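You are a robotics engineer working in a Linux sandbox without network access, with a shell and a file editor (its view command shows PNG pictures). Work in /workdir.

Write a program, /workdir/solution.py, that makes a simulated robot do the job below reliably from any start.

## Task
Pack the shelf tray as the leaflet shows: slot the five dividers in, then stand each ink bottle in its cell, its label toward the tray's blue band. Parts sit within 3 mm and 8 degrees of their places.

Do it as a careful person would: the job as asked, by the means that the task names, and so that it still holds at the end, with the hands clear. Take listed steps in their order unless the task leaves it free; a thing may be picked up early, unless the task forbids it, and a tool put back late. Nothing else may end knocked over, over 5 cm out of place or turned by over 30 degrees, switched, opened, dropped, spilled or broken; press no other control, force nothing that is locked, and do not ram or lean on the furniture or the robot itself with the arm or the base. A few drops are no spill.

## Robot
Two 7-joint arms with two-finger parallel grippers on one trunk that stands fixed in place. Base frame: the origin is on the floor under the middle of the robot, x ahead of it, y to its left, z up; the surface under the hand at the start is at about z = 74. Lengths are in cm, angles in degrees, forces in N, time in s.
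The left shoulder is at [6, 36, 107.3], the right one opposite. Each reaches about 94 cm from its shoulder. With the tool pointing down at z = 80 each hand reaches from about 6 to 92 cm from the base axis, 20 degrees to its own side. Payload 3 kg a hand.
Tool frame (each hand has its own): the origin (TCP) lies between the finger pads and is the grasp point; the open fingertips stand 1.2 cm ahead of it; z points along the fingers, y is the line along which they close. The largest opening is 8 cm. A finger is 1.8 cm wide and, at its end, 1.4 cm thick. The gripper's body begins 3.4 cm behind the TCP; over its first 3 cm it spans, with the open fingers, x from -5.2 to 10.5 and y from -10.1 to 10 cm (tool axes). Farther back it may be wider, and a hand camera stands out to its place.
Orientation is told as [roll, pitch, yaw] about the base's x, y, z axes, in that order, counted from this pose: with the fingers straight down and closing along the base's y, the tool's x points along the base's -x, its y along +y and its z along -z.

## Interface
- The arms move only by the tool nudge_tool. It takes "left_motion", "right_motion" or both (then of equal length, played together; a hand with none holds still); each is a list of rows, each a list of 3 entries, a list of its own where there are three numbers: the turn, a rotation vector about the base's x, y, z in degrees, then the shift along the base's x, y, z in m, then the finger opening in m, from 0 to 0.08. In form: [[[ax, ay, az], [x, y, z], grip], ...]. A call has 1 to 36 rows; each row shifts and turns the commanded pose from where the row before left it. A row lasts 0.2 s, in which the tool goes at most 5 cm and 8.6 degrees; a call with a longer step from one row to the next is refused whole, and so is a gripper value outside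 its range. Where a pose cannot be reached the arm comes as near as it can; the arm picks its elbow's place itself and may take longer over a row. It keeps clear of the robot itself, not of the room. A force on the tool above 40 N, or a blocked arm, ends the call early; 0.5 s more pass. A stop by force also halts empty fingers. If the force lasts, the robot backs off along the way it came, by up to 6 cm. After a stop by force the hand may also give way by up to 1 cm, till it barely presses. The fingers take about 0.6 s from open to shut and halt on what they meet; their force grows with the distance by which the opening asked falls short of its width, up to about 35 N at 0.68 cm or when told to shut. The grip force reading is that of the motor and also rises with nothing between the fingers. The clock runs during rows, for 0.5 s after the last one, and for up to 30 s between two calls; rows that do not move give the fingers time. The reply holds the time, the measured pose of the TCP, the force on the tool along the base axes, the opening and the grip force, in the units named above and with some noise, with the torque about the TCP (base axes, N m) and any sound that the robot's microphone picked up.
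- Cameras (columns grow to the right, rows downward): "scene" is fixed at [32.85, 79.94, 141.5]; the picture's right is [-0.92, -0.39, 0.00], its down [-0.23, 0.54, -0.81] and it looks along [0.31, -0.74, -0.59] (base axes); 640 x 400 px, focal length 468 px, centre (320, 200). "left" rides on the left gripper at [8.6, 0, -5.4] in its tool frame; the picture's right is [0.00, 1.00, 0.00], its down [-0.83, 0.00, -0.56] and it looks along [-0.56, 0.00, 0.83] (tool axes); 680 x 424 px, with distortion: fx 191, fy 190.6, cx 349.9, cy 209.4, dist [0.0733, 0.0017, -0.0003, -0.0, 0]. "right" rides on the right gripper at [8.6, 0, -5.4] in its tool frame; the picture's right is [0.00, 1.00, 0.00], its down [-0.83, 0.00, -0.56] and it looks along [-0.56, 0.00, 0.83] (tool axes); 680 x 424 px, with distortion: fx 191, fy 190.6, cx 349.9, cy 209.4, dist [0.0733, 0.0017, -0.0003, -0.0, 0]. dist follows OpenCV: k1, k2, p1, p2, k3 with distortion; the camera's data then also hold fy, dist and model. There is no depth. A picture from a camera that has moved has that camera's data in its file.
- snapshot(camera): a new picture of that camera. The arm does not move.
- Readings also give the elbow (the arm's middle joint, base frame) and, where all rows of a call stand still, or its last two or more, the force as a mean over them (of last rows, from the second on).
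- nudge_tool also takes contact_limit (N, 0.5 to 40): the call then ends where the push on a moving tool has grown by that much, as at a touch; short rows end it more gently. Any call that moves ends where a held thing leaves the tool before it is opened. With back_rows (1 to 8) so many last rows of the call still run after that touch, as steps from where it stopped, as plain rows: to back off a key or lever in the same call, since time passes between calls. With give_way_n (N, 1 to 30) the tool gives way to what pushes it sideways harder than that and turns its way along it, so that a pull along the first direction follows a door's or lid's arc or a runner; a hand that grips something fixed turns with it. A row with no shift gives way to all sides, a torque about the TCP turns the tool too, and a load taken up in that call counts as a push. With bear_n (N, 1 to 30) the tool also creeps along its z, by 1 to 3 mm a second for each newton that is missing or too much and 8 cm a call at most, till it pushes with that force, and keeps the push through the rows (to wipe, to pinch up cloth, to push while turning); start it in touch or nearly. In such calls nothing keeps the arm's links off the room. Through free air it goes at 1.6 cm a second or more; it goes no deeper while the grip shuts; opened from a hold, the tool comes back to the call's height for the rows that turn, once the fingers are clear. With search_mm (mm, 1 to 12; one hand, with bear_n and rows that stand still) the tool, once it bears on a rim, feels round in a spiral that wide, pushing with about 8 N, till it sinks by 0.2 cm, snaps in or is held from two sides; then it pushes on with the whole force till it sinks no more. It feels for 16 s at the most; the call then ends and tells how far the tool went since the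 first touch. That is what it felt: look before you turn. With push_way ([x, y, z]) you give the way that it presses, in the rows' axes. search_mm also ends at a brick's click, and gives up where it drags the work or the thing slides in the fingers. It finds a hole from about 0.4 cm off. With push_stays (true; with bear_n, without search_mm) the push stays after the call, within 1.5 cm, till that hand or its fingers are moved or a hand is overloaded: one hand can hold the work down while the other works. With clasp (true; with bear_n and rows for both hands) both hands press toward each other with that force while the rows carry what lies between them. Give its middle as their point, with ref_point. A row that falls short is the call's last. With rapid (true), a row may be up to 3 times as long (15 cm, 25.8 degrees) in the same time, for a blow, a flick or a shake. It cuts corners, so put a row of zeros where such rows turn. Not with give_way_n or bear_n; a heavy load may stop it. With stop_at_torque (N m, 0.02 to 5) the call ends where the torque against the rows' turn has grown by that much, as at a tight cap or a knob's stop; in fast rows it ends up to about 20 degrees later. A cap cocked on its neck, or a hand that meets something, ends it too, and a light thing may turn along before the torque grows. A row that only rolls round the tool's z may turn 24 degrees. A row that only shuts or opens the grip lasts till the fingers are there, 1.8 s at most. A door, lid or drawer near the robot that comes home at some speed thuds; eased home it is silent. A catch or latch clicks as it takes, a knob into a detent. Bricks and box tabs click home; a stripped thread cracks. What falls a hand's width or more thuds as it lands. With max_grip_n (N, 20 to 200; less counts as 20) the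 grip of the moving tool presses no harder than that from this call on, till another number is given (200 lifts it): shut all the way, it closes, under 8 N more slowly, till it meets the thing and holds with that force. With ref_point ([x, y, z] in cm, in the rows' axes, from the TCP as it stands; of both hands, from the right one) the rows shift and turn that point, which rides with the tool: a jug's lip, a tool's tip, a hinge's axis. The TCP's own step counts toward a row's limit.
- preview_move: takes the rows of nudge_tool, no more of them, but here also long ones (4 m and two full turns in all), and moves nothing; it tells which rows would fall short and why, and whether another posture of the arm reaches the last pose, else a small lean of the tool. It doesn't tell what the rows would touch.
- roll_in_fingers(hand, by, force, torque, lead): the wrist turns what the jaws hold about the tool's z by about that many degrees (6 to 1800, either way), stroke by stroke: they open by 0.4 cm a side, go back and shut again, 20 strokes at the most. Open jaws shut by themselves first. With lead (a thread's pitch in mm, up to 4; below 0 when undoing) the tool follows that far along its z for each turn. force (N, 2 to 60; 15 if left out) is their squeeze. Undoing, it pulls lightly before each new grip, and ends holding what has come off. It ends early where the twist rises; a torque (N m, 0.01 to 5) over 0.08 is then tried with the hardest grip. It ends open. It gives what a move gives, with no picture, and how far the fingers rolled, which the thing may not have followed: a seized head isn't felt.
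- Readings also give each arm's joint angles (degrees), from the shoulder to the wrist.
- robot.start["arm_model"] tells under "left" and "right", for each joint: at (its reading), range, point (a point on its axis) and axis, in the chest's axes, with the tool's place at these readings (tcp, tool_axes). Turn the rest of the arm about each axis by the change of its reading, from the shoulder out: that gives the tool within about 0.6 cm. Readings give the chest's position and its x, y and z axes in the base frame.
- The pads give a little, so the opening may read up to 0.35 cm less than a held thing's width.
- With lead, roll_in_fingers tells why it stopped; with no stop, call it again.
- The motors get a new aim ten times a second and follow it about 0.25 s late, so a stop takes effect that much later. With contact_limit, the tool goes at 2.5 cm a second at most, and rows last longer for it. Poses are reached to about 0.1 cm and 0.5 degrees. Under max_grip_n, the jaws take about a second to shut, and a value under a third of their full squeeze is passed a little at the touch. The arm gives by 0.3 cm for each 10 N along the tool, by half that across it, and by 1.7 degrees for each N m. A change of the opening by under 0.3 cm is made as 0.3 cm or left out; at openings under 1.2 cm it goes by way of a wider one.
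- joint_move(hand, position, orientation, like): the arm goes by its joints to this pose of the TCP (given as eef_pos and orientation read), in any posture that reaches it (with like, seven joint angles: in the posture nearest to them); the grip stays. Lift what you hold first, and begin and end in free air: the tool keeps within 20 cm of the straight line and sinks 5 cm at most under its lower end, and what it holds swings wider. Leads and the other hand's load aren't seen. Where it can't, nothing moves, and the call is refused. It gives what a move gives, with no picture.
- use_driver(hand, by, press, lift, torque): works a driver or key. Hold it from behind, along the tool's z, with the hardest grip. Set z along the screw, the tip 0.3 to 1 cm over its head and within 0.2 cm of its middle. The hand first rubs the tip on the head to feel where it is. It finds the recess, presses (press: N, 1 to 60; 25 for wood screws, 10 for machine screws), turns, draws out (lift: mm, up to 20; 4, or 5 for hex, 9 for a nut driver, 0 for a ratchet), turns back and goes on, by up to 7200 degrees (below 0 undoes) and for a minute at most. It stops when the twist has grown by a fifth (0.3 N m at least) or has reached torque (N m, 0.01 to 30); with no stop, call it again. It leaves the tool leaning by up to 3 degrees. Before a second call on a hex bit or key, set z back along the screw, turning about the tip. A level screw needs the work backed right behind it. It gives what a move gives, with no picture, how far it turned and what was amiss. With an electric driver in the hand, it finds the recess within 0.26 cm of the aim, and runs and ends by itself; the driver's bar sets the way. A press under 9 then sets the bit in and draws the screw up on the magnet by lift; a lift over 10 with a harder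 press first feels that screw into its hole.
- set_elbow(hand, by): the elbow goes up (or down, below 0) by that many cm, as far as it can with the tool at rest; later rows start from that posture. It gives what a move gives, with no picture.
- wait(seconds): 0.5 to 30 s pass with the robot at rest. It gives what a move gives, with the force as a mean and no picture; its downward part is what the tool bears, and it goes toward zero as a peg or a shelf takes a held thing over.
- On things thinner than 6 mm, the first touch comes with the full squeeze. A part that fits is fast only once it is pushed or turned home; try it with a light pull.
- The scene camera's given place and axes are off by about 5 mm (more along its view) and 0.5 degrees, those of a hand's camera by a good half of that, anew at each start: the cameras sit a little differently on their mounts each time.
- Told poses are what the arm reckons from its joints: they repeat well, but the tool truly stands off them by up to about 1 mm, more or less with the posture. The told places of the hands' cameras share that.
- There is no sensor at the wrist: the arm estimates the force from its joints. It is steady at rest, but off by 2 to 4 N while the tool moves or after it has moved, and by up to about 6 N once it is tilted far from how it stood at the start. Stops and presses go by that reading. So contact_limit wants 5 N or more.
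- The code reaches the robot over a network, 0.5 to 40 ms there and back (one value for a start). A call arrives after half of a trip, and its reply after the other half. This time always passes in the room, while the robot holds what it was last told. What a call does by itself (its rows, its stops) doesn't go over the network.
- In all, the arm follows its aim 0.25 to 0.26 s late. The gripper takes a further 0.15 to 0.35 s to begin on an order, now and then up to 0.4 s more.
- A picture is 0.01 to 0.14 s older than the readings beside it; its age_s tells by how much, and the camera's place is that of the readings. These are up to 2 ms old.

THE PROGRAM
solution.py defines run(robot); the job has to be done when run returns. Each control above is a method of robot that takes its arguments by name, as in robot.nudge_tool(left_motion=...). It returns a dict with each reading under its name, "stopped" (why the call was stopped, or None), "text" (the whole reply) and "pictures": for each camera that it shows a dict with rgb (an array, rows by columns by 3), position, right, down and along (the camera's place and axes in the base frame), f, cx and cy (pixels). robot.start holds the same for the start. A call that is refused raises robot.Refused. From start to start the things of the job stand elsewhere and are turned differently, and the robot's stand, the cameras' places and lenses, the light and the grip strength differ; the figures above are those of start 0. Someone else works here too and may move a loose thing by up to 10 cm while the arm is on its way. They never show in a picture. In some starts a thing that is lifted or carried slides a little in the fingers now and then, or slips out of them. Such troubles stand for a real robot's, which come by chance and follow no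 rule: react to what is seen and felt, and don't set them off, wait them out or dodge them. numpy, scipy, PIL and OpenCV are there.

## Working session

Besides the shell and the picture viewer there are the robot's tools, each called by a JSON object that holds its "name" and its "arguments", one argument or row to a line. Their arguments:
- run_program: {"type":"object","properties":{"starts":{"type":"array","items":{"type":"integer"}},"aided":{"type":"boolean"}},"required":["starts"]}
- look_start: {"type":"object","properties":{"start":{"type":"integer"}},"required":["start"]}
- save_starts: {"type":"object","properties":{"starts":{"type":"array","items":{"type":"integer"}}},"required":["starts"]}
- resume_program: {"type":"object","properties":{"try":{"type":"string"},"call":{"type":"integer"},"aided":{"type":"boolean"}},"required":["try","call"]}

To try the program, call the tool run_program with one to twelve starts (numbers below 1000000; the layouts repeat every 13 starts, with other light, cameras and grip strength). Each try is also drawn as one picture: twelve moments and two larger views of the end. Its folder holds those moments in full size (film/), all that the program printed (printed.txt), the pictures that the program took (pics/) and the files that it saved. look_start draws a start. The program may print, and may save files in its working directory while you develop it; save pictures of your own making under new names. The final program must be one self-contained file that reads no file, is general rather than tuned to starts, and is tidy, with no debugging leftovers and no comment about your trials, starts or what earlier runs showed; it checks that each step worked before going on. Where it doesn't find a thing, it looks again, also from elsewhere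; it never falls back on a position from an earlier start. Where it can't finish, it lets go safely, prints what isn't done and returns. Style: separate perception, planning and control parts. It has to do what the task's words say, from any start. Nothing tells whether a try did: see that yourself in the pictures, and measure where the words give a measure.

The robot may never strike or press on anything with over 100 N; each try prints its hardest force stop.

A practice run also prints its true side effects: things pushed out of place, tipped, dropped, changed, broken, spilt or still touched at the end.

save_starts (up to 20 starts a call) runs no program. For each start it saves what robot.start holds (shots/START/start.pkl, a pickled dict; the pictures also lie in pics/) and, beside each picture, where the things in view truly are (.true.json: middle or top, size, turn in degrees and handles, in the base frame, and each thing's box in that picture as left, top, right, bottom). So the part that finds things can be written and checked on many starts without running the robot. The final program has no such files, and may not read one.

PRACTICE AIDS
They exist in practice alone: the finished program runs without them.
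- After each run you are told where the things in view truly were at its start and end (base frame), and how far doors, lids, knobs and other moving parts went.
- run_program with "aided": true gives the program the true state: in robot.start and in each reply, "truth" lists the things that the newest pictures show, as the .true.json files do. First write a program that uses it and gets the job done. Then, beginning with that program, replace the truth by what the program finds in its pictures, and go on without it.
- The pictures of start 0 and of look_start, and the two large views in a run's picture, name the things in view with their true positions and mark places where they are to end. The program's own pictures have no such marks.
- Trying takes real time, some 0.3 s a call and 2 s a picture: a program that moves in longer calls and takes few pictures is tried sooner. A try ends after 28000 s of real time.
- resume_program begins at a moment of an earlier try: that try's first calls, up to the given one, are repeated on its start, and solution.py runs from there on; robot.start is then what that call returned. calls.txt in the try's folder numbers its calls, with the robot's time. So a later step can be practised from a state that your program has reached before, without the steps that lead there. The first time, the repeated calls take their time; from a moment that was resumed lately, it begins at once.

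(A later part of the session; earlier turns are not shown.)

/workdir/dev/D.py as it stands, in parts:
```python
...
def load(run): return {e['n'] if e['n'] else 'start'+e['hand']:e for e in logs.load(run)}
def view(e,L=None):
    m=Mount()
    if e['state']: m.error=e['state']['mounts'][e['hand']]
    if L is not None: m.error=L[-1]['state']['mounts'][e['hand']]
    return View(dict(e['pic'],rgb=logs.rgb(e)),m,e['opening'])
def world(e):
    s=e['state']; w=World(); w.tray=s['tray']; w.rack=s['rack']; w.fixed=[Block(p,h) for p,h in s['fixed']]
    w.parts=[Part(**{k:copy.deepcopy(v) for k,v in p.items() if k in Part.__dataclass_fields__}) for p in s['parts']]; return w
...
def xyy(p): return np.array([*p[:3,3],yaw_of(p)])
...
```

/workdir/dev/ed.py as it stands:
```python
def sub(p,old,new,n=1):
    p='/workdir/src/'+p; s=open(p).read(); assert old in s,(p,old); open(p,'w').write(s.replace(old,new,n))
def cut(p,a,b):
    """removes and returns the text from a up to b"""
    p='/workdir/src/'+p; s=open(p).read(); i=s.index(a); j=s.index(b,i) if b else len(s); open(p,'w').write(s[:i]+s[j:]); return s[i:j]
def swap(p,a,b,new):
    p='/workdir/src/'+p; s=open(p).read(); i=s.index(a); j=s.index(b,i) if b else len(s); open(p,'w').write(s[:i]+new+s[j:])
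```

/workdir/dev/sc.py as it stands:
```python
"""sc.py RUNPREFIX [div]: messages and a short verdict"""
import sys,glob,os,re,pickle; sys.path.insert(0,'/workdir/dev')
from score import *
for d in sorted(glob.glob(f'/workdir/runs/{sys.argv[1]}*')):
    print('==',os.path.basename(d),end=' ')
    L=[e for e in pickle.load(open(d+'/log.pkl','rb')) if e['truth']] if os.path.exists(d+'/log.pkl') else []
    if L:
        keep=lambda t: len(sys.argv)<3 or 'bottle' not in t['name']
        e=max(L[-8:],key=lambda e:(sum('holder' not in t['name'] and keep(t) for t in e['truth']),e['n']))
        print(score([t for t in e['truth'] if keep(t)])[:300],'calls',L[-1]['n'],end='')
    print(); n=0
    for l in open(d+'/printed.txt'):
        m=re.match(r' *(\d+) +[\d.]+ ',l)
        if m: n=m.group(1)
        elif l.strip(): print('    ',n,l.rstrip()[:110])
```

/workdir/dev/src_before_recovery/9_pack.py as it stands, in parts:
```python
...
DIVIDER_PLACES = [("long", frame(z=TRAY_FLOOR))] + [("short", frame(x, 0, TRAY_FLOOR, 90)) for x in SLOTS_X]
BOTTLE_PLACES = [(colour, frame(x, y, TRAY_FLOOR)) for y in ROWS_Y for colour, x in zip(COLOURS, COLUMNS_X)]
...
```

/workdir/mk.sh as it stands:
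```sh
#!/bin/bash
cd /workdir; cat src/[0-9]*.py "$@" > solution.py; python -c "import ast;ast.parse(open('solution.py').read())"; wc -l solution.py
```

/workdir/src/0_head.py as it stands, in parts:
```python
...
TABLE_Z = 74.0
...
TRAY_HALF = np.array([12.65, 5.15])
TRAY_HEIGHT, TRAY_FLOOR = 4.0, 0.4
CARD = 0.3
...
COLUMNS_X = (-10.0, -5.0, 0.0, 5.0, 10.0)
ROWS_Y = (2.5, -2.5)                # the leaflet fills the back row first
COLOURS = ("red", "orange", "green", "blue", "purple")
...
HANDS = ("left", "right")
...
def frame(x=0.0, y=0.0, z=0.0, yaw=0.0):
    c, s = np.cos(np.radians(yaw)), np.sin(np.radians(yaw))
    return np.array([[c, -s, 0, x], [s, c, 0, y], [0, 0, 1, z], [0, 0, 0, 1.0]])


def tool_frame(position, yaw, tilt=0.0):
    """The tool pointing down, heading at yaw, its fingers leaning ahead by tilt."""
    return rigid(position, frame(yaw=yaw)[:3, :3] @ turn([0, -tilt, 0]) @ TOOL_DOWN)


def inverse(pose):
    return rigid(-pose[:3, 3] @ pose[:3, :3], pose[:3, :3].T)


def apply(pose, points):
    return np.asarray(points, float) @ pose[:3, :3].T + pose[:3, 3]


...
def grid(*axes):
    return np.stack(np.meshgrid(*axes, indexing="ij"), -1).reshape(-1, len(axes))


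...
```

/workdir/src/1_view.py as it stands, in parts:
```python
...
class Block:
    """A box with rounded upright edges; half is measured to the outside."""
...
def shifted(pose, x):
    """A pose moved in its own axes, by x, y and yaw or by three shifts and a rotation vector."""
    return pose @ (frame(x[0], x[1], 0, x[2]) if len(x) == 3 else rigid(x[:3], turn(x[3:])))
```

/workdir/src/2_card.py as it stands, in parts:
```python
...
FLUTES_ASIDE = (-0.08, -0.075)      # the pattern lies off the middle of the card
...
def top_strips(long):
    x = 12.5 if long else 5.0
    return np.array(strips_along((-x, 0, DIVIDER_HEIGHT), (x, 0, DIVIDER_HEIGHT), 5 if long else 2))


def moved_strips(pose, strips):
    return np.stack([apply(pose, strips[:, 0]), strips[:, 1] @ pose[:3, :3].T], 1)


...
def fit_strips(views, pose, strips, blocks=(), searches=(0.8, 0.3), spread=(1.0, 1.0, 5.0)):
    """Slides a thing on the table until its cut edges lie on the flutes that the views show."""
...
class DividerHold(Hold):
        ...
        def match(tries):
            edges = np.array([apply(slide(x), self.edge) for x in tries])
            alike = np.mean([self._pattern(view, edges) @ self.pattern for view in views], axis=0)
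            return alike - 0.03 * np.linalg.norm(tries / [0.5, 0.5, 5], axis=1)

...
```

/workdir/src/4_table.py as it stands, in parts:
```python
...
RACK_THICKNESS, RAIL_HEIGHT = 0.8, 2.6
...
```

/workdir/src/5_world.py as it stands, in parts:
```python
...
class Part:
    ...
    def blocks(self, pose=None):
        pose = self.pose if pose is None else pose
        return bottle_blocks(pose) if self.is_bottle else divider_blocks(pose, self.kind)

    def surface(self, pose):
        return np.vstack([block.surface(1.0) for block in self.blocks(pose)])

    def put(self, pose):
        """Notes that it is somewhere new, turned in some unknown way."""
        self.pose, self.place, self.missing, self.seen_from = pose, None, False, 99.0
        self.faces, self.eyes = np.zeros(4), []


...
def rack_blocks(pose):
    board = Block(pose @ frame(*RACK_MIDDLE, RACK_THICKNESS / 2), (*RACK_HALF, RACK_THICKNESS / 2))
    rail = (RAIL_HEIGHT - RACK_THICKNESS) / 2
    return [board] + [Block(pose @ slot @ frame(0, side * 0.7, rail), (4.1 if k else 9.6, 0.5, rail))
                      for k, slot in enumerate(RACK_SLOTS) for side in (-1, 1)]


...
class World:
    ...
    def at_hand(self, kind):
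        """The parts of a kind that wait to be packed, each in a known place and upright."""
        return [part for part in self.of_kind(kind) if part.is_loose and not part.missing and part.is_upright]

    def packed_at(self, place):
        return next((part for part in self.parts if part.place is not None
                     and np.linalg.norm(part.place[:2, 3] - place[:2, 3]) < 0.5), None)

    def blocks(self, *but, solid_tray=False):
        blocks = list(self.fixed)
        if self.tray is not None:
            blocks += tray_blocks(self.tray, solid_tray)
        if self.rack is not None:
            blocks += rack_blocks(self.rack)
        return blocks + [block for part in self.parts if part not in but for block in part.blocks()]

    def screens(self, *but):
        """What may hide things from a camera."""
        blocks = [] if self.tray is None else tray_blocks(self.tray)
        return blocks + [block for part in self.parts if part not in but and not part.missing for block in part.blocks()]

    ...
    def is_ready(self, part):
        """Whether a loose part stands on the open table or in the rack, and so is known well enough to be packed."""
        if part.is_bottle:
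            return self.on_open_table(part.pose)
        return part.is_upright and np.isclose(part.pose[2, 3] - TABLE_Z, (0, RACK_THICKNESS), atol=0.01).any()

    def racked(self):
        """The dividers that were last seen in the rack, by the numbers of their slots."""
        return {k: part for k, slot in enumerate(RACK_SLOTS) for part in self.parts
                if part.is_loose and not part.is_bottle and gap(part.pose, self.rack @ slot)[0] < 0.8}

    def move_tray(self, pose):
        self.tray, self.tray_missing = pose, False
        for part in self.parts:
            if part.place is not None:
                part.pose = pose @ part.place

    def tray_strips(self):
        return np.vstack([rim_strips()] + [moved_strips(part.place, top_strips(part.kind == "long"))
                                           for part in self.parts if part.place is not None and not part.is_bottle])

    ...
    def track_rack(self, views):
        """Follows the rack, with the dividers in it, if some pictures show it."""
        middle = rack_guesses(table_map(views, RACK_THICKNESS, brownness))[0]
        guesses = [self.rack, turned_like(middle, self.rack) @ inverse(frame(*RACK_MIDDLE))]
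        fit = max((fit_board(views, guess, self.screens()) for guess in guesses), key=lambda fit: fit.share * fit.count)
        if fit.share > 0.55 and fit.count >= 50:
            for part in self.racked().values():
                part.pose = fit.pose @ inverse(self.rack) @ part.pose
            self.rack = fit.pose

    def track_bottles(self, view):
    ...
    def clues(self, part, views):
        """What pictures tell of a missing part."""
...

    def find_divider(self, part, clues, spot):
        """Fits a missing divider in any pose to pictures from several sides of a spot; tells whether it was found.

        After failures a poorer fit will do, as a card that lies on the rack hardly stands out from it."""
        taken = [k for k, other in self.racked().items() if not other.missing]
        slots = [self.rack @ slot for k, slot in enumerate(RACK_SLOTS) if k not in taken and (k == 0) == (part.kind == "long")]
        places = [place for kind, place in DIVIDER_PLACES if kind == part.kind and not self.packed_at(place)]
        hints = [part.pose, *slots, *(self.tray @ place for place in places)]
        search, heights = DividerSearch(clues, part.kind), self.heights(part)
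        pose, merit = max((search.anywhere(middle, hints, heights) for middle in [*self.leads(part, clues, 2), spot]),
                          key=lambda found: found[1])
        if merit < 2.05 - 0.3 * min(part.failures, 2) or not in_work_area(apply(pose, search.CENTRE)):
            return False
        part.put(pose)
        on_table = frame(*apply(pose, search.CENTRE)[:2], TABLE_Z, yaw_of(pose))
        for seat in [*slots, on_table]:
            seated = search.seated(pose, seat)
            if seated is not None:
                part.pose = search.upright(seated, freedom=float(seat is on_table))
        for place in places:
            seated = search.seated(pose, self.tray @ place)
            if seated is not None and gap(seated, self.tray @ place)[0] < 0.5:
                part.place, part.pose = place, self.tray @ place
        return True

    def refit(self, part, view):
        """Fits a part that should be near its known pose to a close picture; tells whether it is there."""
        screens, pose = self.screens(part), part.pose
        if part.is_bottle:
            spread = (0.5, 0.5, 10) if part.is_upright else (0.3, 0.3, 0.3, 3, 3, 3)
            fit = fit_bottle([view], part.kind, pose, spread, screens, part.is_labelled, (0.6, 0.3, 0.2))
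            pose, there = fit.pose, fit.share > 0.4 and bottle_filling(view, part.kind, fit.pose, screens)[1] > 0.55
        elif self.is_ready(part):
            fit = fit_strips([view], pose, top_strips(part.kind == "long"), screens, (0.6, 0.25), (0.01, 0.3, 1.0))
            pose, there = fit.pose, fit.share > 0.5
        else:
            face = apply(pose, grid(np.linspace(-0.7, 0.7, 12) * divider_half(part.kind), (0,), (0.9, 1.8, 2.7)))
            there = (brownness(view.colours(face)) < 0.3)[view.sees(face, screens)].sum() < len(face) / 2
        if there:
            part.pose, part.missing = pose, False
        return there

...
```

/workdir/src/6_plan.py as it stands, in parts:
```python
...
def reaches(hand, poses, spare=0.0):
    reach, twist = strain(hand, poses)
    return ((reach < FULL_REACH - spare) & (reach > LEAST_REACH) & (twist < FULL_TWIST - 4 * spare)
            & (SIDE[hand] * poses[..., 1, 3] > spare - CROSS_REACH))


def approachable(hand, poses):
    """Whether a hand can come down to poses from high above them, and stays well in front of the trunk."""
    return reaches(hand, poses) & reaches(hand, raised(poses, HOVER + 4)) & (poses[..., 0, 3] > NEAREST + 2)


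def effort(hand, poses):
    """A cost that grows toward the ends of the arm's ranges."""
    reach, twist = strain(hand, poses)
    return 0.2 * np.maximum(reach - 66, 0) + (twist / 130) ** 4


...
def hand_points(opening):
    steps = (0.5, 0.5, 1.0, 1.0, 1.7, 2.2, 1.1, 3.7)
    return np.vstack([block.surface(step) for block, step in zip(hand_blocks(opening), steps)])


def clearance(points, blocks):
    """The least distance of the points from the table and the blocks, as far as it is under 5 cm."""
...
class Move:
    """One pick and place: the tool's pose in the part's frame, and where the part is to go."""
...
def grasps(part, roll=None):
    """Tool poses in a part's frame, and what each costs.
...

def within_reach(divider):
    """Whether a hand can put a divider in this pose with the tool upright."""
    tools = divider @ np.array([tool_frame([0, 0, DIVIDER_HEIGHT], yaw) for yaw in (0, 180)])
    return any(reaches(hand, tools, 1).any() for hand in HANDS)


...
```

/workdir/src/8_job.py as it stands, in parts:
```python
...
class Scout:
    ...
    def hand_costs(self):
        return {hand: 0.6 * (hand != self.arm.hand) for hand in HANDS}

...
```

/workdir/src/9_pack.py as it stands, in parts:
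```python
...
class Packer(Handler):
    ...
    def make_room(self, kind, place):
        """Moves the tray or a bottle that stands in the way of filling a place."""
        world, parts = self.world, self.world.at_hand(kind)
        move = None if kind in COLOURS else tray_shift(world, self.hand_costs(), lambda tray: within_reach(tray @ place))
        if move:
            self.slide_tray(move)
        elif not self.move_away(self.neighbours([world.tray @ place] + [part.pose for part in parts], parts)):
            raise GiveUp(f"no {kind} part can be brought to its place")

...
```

View /workdir/v/a.png

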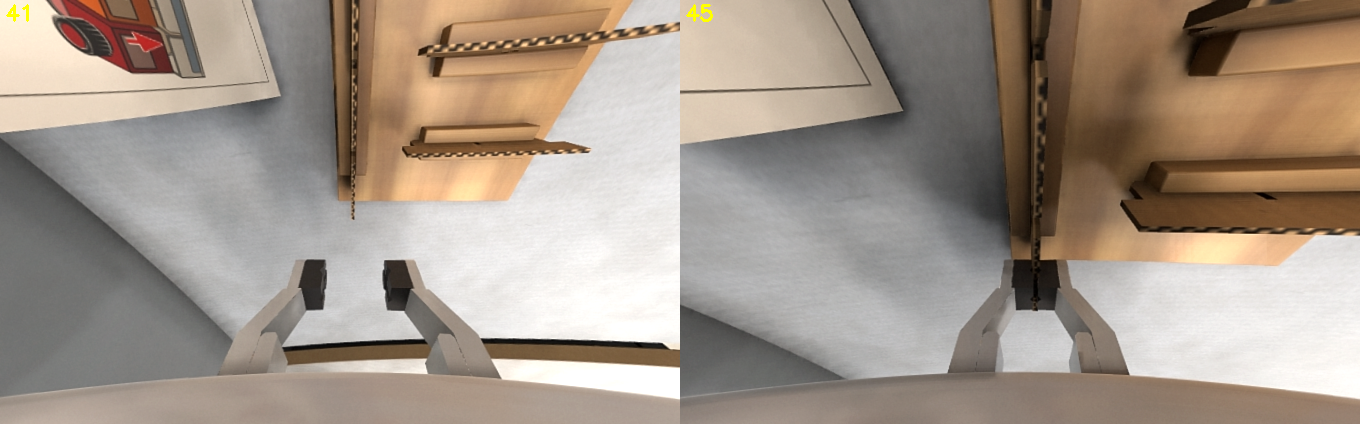

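```bash
cd /workdir/dev && cat > e3.py <<'E'
from ed import *
# --- dividers in the rack
sub('5_world.py','''        if fit.share > 0.55 and fit.count >= 50:
            for part in self.racked().values():
                part.pose = fit.pose @ inverse(self.rack) @ part.pose
            self.rack = fit.pose
''','''        if fit.share > 0.55 and fit.count >= 50:
            self.move_rack(fit.pose)
''')
sub('5_world.py','''    def tray_strips(self):''','''    def move_rack(self, pose):
        for part in self.racked().values():
            part.pose = pose @ inverse(self.rack) @ part.pose
        self.rack = pose

    def tray_strips(self):''')
sub('5_world.py','''    def find_divider(self, part, clues, spot):''','''    def fit_divider(self, part, pose, views):
        """Slides an upright divider sideways, from a pose, until its flutes fit some pictures."""
        strips = top_strips(part.kind == "long")
        if pose[2, 3] > TABLE_Z + RACK_THICKNESS / 2:
            strips = moved_strips(inverse(pose) @ self.rack @ frame(*FLUTES_ASIDE) @ inverse(self.rack) @ pose, strips)
        return fit_strips(views, pose, strips, self.screens(part), (0.6, 0.25), (0.01, 0.3, 1.0))

    def find_divider(self, part, clues, spot):''')
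sub('5_world.py','''        places = [place for kind, place in DIVIDER_PLACES if kind == part.kind and not self.packed_at(place)]
        hints''','''        for slot in slots:
            fit = self.fit_divider(part, slot, [clue.view for clue in clues])
            if fit.share > 0.7 and fit.count >= 4:
                part.put(fit.pose)
                return True
        places = [place for kind, place in DIVIDER_PLACES if kind == part.kind and not self.packed_at(place)]
        hints''')
sub('5_world.py','''            fit = fit_strips([view], pose, top_strips(part.kind == "long"), screens, (0.6, 0.25), (0.01, 0.3, 1.0))
            pose, there = fit.pose, fit.share > 0.5
''','''            fit = self.fit_divider(part, pose, [view])
            pose, there = fit.pose, fit.share >= 0.5
            if there and part in self.racked().values():
                self.move_rack(frame(*(pose - part.pose)[:2, 3]) @ self.rack)
''')
# --- sliding the tray
swap('6_plan.py','def within_reach(divider):',None,'''def within_reach(tools):
    """Whether a hand can come down to any of some tool poses with reach to spare and without leaning far."""
    tools = tools[tools[:, 2, 2] < -0.8]
    return any((approachable(hand, tools) & reaches(hand, tools, 1)).any() for hand in HANDS)


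def wall_holds():
    """Tool poses in the tray's frame that pinch a wall between two slots, and what each costs."""
    x, y = TRAY_HALF - CARD / 2
    spots = np.vstack([grid(COLUMNS_X, (-y, y), (0, 180), (0, -30, 30)), grid((-x, x), ROWS_Y, (90, 270), (0, -30, 30))])
    return (np.array([tool_frame([u, v, TRAY_HEIGHT], yaw, tilt) for u, v, yaw, tilt in spots]),
            np.abs(spots) @ [0.1, 0, 0, 0.04])


def tray_shift(world, hand_costs, suits):
    """The smallest slide of the tray, held by a wall, to a pose that suits; None if there is none or no need."""
    tray = world.tray
    if suits(tray):
        return None
    inside = [block for part in world.parts if part.place is not None for block in part.blocks()]
    around = [block for part in world.parts if part.is_loose for block in part.blocks()]
    around += world.fixed + rack_blocks(world.rack)
    outline, points = Block(frame(z=2.5), (*TRAY_HALF + 0.6, 1.5)).surface(1.0), hand_points(2.0)
    least = min(0.9, clearance(apply(tray, outline), around) - 0.01)
    holds, costs = wall_holds()
    free = np.array([clearance(apply(tray @ hold, points), around + inside) > 0.5 for hold in holds])
    steps = (-12, -9, -6, *range(-4, 5), 6, 9, 12)
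    for shift in sorted(grid(steps, steps, range(-20, 21, 5)), key=lambda shift: np.linalg.norm(shift / [1, 1, 5])):
        way = np.array([shifted(tray, share * shift) for share in np.linspace(0, 1, 5)])
        if not suits(way[-1]) or any(clearance(apply(pose, outline), around) < least for pose in way[::-1]):
            continue
        options = [(costs[k] + cost + effort(hand, tray @ holds[k]), hand, k) for hand, cost in hand_costs.items()
                   for k in np.flatnonzero(free & approachable(hand, way[:, None] @ holds).all(0))]
        for cost, hand, k in sorted(options):
            if all(clearance(apply(pose @ holds[k], points), around) > 0.5 for pose in way):
                return Move(hand, holds[k], tray, way[-1], cost)
    return None
''')
sub('9_pack.py','''        move = None if kind in COLOURS else tray_shift(world, self.hand_costs(), lambda tray: within_reach(tray @ place))
''','''        tools = place @ grasps(parts[0])[0]
        move = tray_shift(world, self.hand_costs(), lambda tray: within_reach(tray @ tools))
''')
E
python e3.py; cat > z6.py <<'E'
from w7 import *
L=load('017_start109'); e=L[52]; w=world(e)
for kind,place in DIVIDER_PLACES[1:3]+BOTTLE_PLACES[:1]+BOTTLE_PLACES[5:6]:
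  for dx in (0,5,10):
    w=world(e); w.move_tray(frame(dx)@w.tray)
    tools=place@grasps(w.at_hand(kind)[0])[0]; t0=time.time()
    m=tray_shift(w,{'left':0,'right':0.6},lambda tray: within_reach(tray@tools))
    print(kind,dx,within_reach(w.tray@tools),m and (m.hand,m.grasp[:3,3],m.grasp[:3,2],xyy(m.start),xyy(m.goal)),'%.1fs'%(time.time()-t0))
L=load('017_start117')
for n in (39,54,67,80,93):
    w=world(L[n]); v=view(L[n])
    p=min([p for p in w.parts if p.is_loose and not p.is_bottle],key=lambda p:np.linalg.norm(p.pose[:2,3]-v.tool[:2,3]))
    print(w.refit(p,v),xyy(p.pose),xyy(w.rack))
ns=[97,99,101,103]; w=world(L[103]); part=[p for p in w.parts if p.missing][0]; vs=[view(L[n]) for n in ns]; w.track_rack(vs)
print(w.find_divider(part,w.clues(part,vs),part.middle),xyy(part.pose),w.is_ready(part))
E
python z6.py
```

```text
short 0 False ('left', array([ 0., -5.,  4.]), array([ 0.,  0., -1.]), array([  75.03,   -0.19,   74.  , -176.79]), array([  74.03,   -0.25,   74.  , -171.79])) 0.1s
short 5 False ('left', array([ 5., -5.,  4.]), array([ 0.,  0., -1.]), array([  80.03,   -0.19,   74.  , -176.79]), array([  76.93,    1.64,   74.  , -161.79])) 0.3s
short 10 False ('left', array([12.5, -2.5,  4. ]), array([ 0.,  0., -1.]), array([  85.03,   -0.19,   74.  , -176.79]), array([  78.71,    5.46,   74.  , -156.79])) 0.5s
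short 0 True None 0.0s
short 5 False ('left', array([ 5., -5.,  4.]), array([ 0.,  0., -1.]), array([  80.03,   -0.19,   74.  , -176.79]), array([  78.98,    0.75,   74.  , -171.79])) 0.1s
short 10 False ('left', array([12.5, -2.5,  4. ]), array([ 0.,  0., -1.]), array([  85.03,   -0.19,   74.  , -176.79]), array([  80.98,    0.58,   74.  , -161.79])) 0.3s
red 0 True None 0.0s
red 5 False ('left', array([ 5., -5.,  4.]), array([ 0.,  0., -1.]), array([  80.03,   -0.19,   74.  , -176.79]), array([ 77.09,  -1.36,  74.  , 173.21])) 0.3s
red 10 False ('left', array([12.5, -2.5,  4. ]), array([ 0.,  0., -1.]), array([  85.03,   -0.19,   74.  , -176.79]), array([ 79.15,  -2.53,  74.  , 163.21])) 0.7s
red 0 True None 0.0s
red 5 False ('left', array([ 5., -5.,  4.]), array([ 0.,  0., -1.]), array([  80.03,   -0.19,   74.  , -176.79]), array([  77.98,    0.69,   74.  , -166.79])) 0.2s
red 10 False ('left', array([10., -5.,  4.]), array([ 0.,  0., -1.]), array([  85.03,   -0.19,   74.  , -176.79]), array([  78.93,    1.47,   74.  , -161.79])) 0.6s
True [ 78.89  36.96  74.8  -72.32] [ 78.89  36.96  74.   -72.22]
True [67.51 41.24 74.8  17.72] [ 78.84  37.    74.   -72.22]
True [69.15 36.13 74.8  17.92] [ 78.8   37.12  74.   -72.22]
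True [70.79 31.02 74.8  17.92] [ 78.76  37.26  74.   -72.22]
True [72.44 25.86 74.8  17.59] [ 78.74  37.33  74.   -72.22]
True [72.45 25.91 74.8  17.87] True
```

```bash
cd /workdir/dev && python - <<'E'
from ed import *
sub('6_plan.py','np.linalg.norm(shift / [1, 1, 5])):\n        way','np.linalg.norm(shift / [1, 1, 2])):\n        way')
E
python z6.py | head -6; cat > f_bot.py <<'E'
AMONG, COUNT, SPAN = (5, 15), 2, (0.05, 0.9)
STAGES = (DIVIDER_PLACES[:1], DIVIDER_PLACES, BOTTLE_PLACES)
E
cat > f_reach.py <<'E'
FULL_REACH = 70.0
E
cd ..; ./mk.sh dev/tail.py dev/force.py dev/f_bot.py dev/f_reach.py
```

```text
short 0 False ('left', array([ 0., -5.,  4.]), array([ 0.,  0., -1.]), array([  75.03,   -0.19,   74.  , -176.79]), array([  72.98,    0.69,   74.  , -176.79])) 0.2s
short 5 False ('left', array([ 5., -5.,  4.]), array([ 0.,  0., -1.]), array([  80.03,   -0.19,   74.  , -176.79]), array([  73.99,    0.47,   74.  , -171.79])) 0.3s
short 10 False ('left', array([10., -5.,  4.]), array([ 0.,  0., -1.]), array([  85.03,   -0.19,   74.  , -176.79]), array([  75.88,    2.3 ,   74.  , -166.79])) 0.5s
short 0 True None 0.0s
short 5 False ('left', array([ 5., -5.,  4.]), array([ 0.,  0., -1.]), array([  80.03,   -0.19,   74.  , -176.79]), array([  77.98,    0.69,   74.  , -176.79])) 0.2s
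short 10 False ('left', array([10., -5.,  4.]), array([ 0.,  0., -1.]), array([  85.03,   -0.19,   74.  , -176.79]), array([  78.99,    0.47,   74.  , -171.79])) 0.3s
2742 solution.py
```

{"name": "run_program", "arguments": {
  "starts": [5,0,1,2],
  "aided": true
}}

```text
start 5: the program ran to its end; ended at 528 s after 293 calls; force stops 0; side effects: none; picture: runs/018_start5/film.png
truly, at the start (base frame, cm): shelf tray middle [75.0, -0.2, 76.0], turned -176.0 degrees; long divider middle [84.2, 31.1, 76.6], turned -100.0 degrees; short divider middle [76.2, 40.2, 76.6], turned -10.0 degrees; short divider middle [75.2, 34.8, 76.6], turned -10.0 degrees; short divider middle [74.2, 29.4, 76.6], turned -10.0 degrees; short divider middle [73.3, 24.0, 76.6], turned -10.0 degrees; red ink bottle middle [80.2, -35.3, 77.9], turned -89.0 degrees; red ink bottle middle [91.5, -28.5, 77.9], turned 138.0 degrees; orange ink bottle middle [75.7, -14.6, 77.9], turned -39.0 degrees; orange ink bottle middle [60.5, -11.8, 77.9], turned -90.0 degrees; green ink bottle middle [52.7, -16.6, 77.9], turned 95.0 degrees; green ink bottle middle [45.1, -23.8, 77.9], turned 61.0 degrees; blue ink bottle middle [54.6, -0.7, 77.9], turned -143.0 degrees; blue ink bottle middle [84.3, -45.2, 77.9], turned 139.0 degrees; purple ink bottle middle [81.2, -24.9, 77.9], turned -126.0 degrees; purple ink bottle middle [51.0, -38.5, 77.9], turned -1.0 degrees
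truly, at the end (base frame, cm): shelf tray middle [72.8, 1.6, 76.0], turned -175.0 degrees; long divider middle [72.8, 1.5, 76.2], turned 5.0 degrees; short divider middle [80.3, 2.2, 76.2], turned -85.0 degrees; short divider middle [75.3, 1.8, 76.2], turned -85.0 degrees; short divider middle [70.3, 1.3, 76.2], turned -85.0 degrees; short divider middle [65.4, 0.9, 76.2], turned -85.0 degrees; red ink bottle middle [82.5, 4.9, 78.3], turned -176.0 degrees; red ink bottle middle [83.0, 0.0, 78.3], turned -175.0 degrees; orange ink bottle middle [77.6, 4.4, 78.3], turned -175.0 degrees; orange ink bottle middle [78.0, -0.5, 78.3], turned -175.0 degrees; green ink bottle middle [72.7, 4.0, 78.3], turned -175.0 degrees; green ink bottle middle [73.2, -0.8, 78.3], turned -176.0 degrees; blue ink bottle middle [68.1, -1.4, 78.3], turned -175.0 degrees; blue ink bottle middle [67.7, 3.7, 78.3], turned -175.0 degrees; purple ink bottle middle [63.1, -1.8, 78.3], turned -175.0 degrees; purple ink bottle middle [62.7, 3.3, 78.3], turned -175.0 degrees

start 0: the program ran to its end; ended at 516 s after 293 calls; force stops 0; side effects: none; picture: runs/018_start0/film.png
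truly, at the start (base frame, cm): shelf tray middle [59.3, 4.1, 76.0], turned -83.0 degrees; long divider middle [78.9, 36.9, 76.6], turned -72.0 degrees; short divider middle [67.6, 41.2, 76.6], turned 18.0 degrees; short divider middle [69.2, 35.9, 76.6], turned 18.0 degrees; short divider middle [70.9, 30.7, 76.6], turned 18.0 degrees; short divider middle [72.6, 25.4, 76.6], turned 18.0 degrees; red ink bottle middle [75.2, -21.6, 77.9], turned -103.0 degrees; red ink bottle middle [62.4, -16.4, 77.9], turned -10.0 degrees; orange ink bottle middle [75.8, 9.6, 77.9], turned 108.0 degrees; orange ink bottle middle [60.9, -24.7, 77.9], turned -79.0 degrees; green ink bottle middle [73.2, -13.3, 77.9], turned -37.0 degrees; green ink bottle middle [57.0, -38.9, 77.9], turned -81.0 degrees; blue ink bottle middle [83.8, -25.7, 77.9], turned -29.0 degrees; blue ink bottle middle [40.6, -25.6, 77.9], turned 84.0 degrees; purple ink bottle middle [70.5, -29.4, 77.9], turned -99.0 degrees; purple ink bottle middle [43.2, -0.4, 77.9], turned -149.0 degrees
truly, at the end (base frame, cm): shelf tray middle [59.3, 4.1, 76.0], turned -84.0 degrees; long divider middle [59.4, 4.1, 76.2], turned -84.0 degrees; short divider middle [58.6, 11.6, 76.2], turned 6.0 degrees; short divider middle [59.1, 6.6, 76.2], turned 6.0 degrees; short divider middle [59.6, 1.7, 76.2], turned 6.0 degrees; short divider middle [60.1, -3.4, 76.2], turned 6.0 degrees; red ink bottle middle [60.8, 14.4, 78.3], turned -85.0 degrees; red ink bottle middle [55.7, 13.9, 78.3], turned -85.0 degrees; orange ink bottle middle [56.3, 9.0, 78.3], turned -84.0 degrees; orange ink bottle middle [61.3, 9.4, 78.3], turned -84.0 degrees; green ink bottle middle [57.0, 3.9, 78.3], turned -86.0 degrees; green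 ink bottle middle [61.9, 4.4, 78.3], turned -85.0 degrees; blue ink bottle middle [62.4, -0.5, 78.3], turned -83.0 degrees; blue ink bottle middle [57.3, -1.0, 78.3], turned -83.0 degrees; purple ink bottle middle [63.0, -5.6, 78.3], turned -85.0 degrees; purple ink bottle middle [57.8, -6.2, 78.3], turned -86.0 degrees

start 1: the program ran to its end; ended at 789 s after 405 calls; force stops 0; side effects: none; picture: runs/018_start1/film.png
truly, at the start (base frame, cm): shelf tray middle [68.1, 4.5, 76.0], turned -171.0 degrees; long divider middle [72.6, 26.7, 76.6], turned -113.0 degrees; short divider middle [66.8, 37.3, 76.6], turned -23.0 degrees; short divider middle [64.7, 32.3, 76.6], turned -23.0 degrees; short divider middle [62.5, 27.2, 76.6], turned -23.0 degrees; short divider middle [60.4, 22.1, 76.6], turned -23.0 degrees; red ink bottle middle [82.0, -21.1, 77.9], turned 5.0 degrees; red ink bottle middle [69.2, -38.8, 77.9], turned 120.0 degrees; orange ink bottle middle [55.7, -23.2, 77.9], turned -92.0 degrees; orange ink bottle middle [67.5, -18.4, 77.9], turned -103.0 degrees; green ink bottle middle [40.9, -18.1, 77.9], turned 19.0 degrees; green ink bottle middle [50.1, -51.3, 77.9], turned 56.0 degrees; blue ink bottle middle [54.1, -13.4, 77.9], turned -177.0 degrees; blue ink bottle middle [78.1, -10.0, 77.9], turned 154.0 degrees; purple ink bottle middle [58.2, -49.6, 77.9], turned 95.0 degrees; purple ink bottle middle [93.4, -32.3, 77.9], turned -62.0 degrees
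truly, at the end (base frame, cm): shelf tray middle [68.0, 4.4, 76.0], turned -171.0 degrees; long divider middle [68.0, 4.4, 76.2], turned 9.0 degrees; short divider middle [75.3, 5.6, 76.2], turned -81.0 degrees; short divider middle [70.4, 4.8, 76.2], turned -81.0 degrees; short divider middle [65.5, 4.0, 76.2], turned -81.0 degrees; short divider middle [60.5, 3.2, 76.2], turned -81.0 degrees; red ink bottle middle [77.5, 8.5, 78.3], turned -171.0 degrees; red ink bottle middle [78.3, 3.5, 78.3], turned -171.0 degrees; orange ink bottle middle [72.5, 7.6, 78.3], turned -171.0 degrees; orange ink bottle middle [73.3, 2.8, 78.3], turned -170.0 degrees; green ink bottle middle [67.6, 7.0, 78.3], turned -168.0 degrees; green ink bottle middle [68.4, 2.0, 78.3], turned -172.0 degrees; blue ink bottle middle [63.5, 1.1, 78.3], turned -170.0 degrees; blue ink bottle middle [62.6, 6.0, 78.3], turned -171.0 degrees; purple ink bottle middle [58.5, 0.4, 78.3], turned -171.0 degrees; purple ink bottle middle [57.8, 5.4, 78.3], turned -172.0 degrees

start 2: the program ran to its end; ended at 811 s after 412 calls; force stops 0; side effects: none; picture: runs/018_start2/film.png
truly, at the start (base frame, cm): shelf tray middle [52.9, 9.7, 76.0], turned -9.0 degrees; long divider middle [67.4, 39.1, 76.6], turned -61.0 degrees; short divider middle [55.5, 41.0, 76.6], turned 29.0 degrees; short divider middle [58.2, 36.2, 76.6], turned 29.0 degrees; short divider middle [60.8, 31.4, 76.6], turned 29.0 degrees; short divider middle [63.5, 26.6, 76.6], turned 29.0 degrees; red ink bottle middle [50.3, -17.2, 77.9], turned -163.0 degrees; red ink bottle middle [90.8, -31.2, 77.9], turned 56.0 degrees; orange ink bottle middle [82.6, -10.8, 77.9], turned -41.0 degrees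; orange ink bottle middle [67.5, -27.0, 77.9], turned 52.0 degrees; green ink bottle middle [74.5, 2.4, 77.9], turned -162.0 degrees; green ink bottle middle [82.9, -22.1, 77.9], turned -30.0 degrees; blue ink bottle middle [68.0, -5.5, 77.9], turned -64.0 degrees; blue ink bottle middle [41.4, -34.7, 77.9], turned 84.0 degrees; purple ink bottle middle [46.1, -8.0, 77.9], turned -2.0 degrees; purple ink bottle middle [73.6, -17.5, 77.9], turned -105.0 degrees
truly, at the end (base frame, cm): shelf tray middle [53.1, 10.1, 76.0], turned -8.0 degrees; long divider middle [53.1, 10.1, 76.2], turned -8.0 degrees; short divider middle [45.7, 11.2, 76.2], turned -98.0 degrees; short divider middle [50.6, 10.5, 76.2], turned -98.0 degrees; short divider middle [55.6, 9.7, 76.2], turned -98.0 degrees; short divider middle [60.5, 9.0, 76.2], turned -98.0 degrees; red ink bottle middle [43.5, 14.0, 78.3], turned -8.0 degrees; red ink bottle middle [43.0, 9.0, 78.3], turned -7.0 degrees; orange ink bottle middle [47.9, 8.3, 78.3], turned -9.0 degrees; orange ink bottle middle [48.5, 13.2, 78.3], turned -11.0 degrees; green ink bottle middle [52.8, 7.5, 78.3], turned -8.0 degrees; green ink bottle middle [53.5, 12.6, 78.3], turned -8.0 degrees; blue ink bottle middle [58.5, 11.8, 78.3], turned -9.0 degrees; blue ink bottle middle [57.7, 6.9, 78.3], turned -8.0 degrees; purple ink bottle middle [63.4, 11.1, 78.3], turned -8.0 degrees; purple ink bottle middle [62.7, 6.1, 78.3], turned -8.0 degrees
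```

```bash
cd /workdir; python dev/sc.py 018 | grep -v -E "cpu|PLAN"; cat > dev/st.py <<'E'
"""st.py RUN from to: the steps taken, in short"""
import sys,re,glob
last=None;n=0
for l in open(glob.glob(f'/workdir/runs/{sys.argv[1]}*/printed.txt')[0]):
    m=re.match(r' *(\d+) +[\d.]+ \S+ (\S) (\S*)',l)
    if m:
        n=int(m.group(1)); t=m.group(3).split('>'); t='>'.join(x for x in t[:2] if x not in('fly','look','carry','let_go','line_up','lower','check_hold','hover_over','hold_of_bottle'))
        if int(sys.argv[2])<=n<=int(sys.argv[3]) and t!=last: print(f'{n}{m.group(2)}:{t}',end=' ')
        last=t
    elif l.strip() and int(sys.argv[2])<=n<=int(sys.argv[3]): print('\n  #',l.strip()[:70])
print()
E
python dev/st.py 018_start1 95 405; python dev/st.py 018_start2 95 412
```

```text
== 018_start0 15/15 worst 0.20 cm 2 deg ok calls 289
     181 DROP red bottle at row 25 of 32
     182 Setback: the red bottle slipped out of the fingers.
     243 DROP blue bottle at row 9 of 36
     244 Setback: the blue bottle slipped out of the fingers.
     289 The tray is packed.
== 018_start1 15/15 worst 0.13 cm 3 deg ok calls 401
     58 Setback: the short divider slipped out of the fingers.
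     250 DROP purple bottle at row 14 of 30
     251 Setback: the purple bottle slipped out of the fingers.
     265 DROP purple bottle at row 9 of 17
     266 Setback: the purple bottle slipped out of the fingers.
     365 Setback: the purple bottle slipped out of the fingers.
     401 The tray is packed.
== 018_start2 15/15 worst 0.15 cm 3 deg ok calls 408
     133 DROP orange bottle at row 19 of 26
     134 Setback: the orange bottle slipped out of the fingers.
     174 Setback: the orange bottle is not where it was.
     224 Setback: the green bottle slipped out of the fingers.
     240 DROP green bottle at row 23 of 30
     241 Setback: the green bottle slipped out of the fingers.
     408 The tray is packed.
== 018_start5 15/15 worst 0.20 cm 1 deg ok calls 289
     121 DROP red bottle at row 11 of 26
     122 Setback: the red bottle slipped out of the fingers.
     220 DROP orange bottle at row 4 of 31
     221 Setback: the orange bottle slipped out of the fingers.
     289 The tray is packed.
100l:pick_up_divider>hand_over 110r:pick_up_divider>set_aside 117r:locate>search_round 130l:take 137l:pack 144l:take 150l:pack 157l:take 163l:pack 170l:take 176l:pack 183l:inspect 185l:take 193r:pack 200r:take 206r:pack 213r:read_label 217r:take 223r:pack 232r:take 238r:pack 245r:take 
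  # DROP purple bottle at row 14 of 30
251r:pack 
  # Setback: the purple bottle slipped out of the fingers.
252r:empty_hand 255r: 256r:read_label 259r:take 
  # DROP purple bottle at row 9 of 17
266r:pack 
  # Setback: the purple bottle slipped out of the fingers.
267r:empty_hand 270r: 271r:read_label 276r:take 282r:pack 289r:take 295r:stand 302r:take 308r:pack 315r:take 322r:pack 329r:take 335r:pack 345r:take 351r:pack 358r:take 365r:stand 
  # Setback: the purple bottle slipped out of the fingers.
366r:empty_hand 369r: 370r:take 376r:stand 383r:take 389r:pack 396r:inspect 400r:finish 
  # The tray is packed.

  # cpu 138

96l:take 102l:pack 109l:inspect 112l:take 119l:pack 126l:take 
  # DROP orange bottle at row 19 of 26
134r:pack 
  # Setback: the orange bottle slipped out of the fingers.
135r:empty_hand 138r: 139r:locate>search_round 151l:pick_up_bottle>move_away 165l:read_label 169l:read_label>use 171r:read_label 173r:take 
  # Setback: the orange bottle is not where it was.
176r: 177r:read_label 179r:read_label>use 180l:read_label 183l:read_label>use 185r:read_label 189r:read_label>use 190l:read_label 193l:take 199l:pack 206l:locate>search_round 218r:take 224r:pack 
  # Setback: the green bottle slipped out of the fingers.
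225r:empty_hand 228r: 229r:read_label 231r:read_label>use 232l:read_label 234l:take 
  # DROP green bottle at row 23 of 30
241r:pack 
  # Setback: the green bottle slipped out of the fingers.
242r:empty_hand 245r: 246r:locate>search_round 256l:pick_up_bottle>move_away 269l:read_label 272l:take 278l:pack 285l:take 291l:pack 298l:take 304l:pack 313l:take 321r:stand 328r:read_label 331r:take 338r:pack 345r:take 351r:pack 358r:take 365l:pack 372l:take 380r:pack 387r:take 394r:pack 401r:inspect 406r:finish 
  # The tray is packed.

  # cpu 112
```

```bash
cd /workdir && cat > dev/f_bot.py <<'E'
AMONG, COUNT, SPAN = (5, 15), 2, (0.65, 1.0)
STAGES = (DIVIDER_PLACES[:1], DIVIDER_PLACES, BOTTLE_PLACES)
E
./mk.sh dev/tail.py dev/force.py dev/f_bot.py
```

```text
2741 solution.py
```

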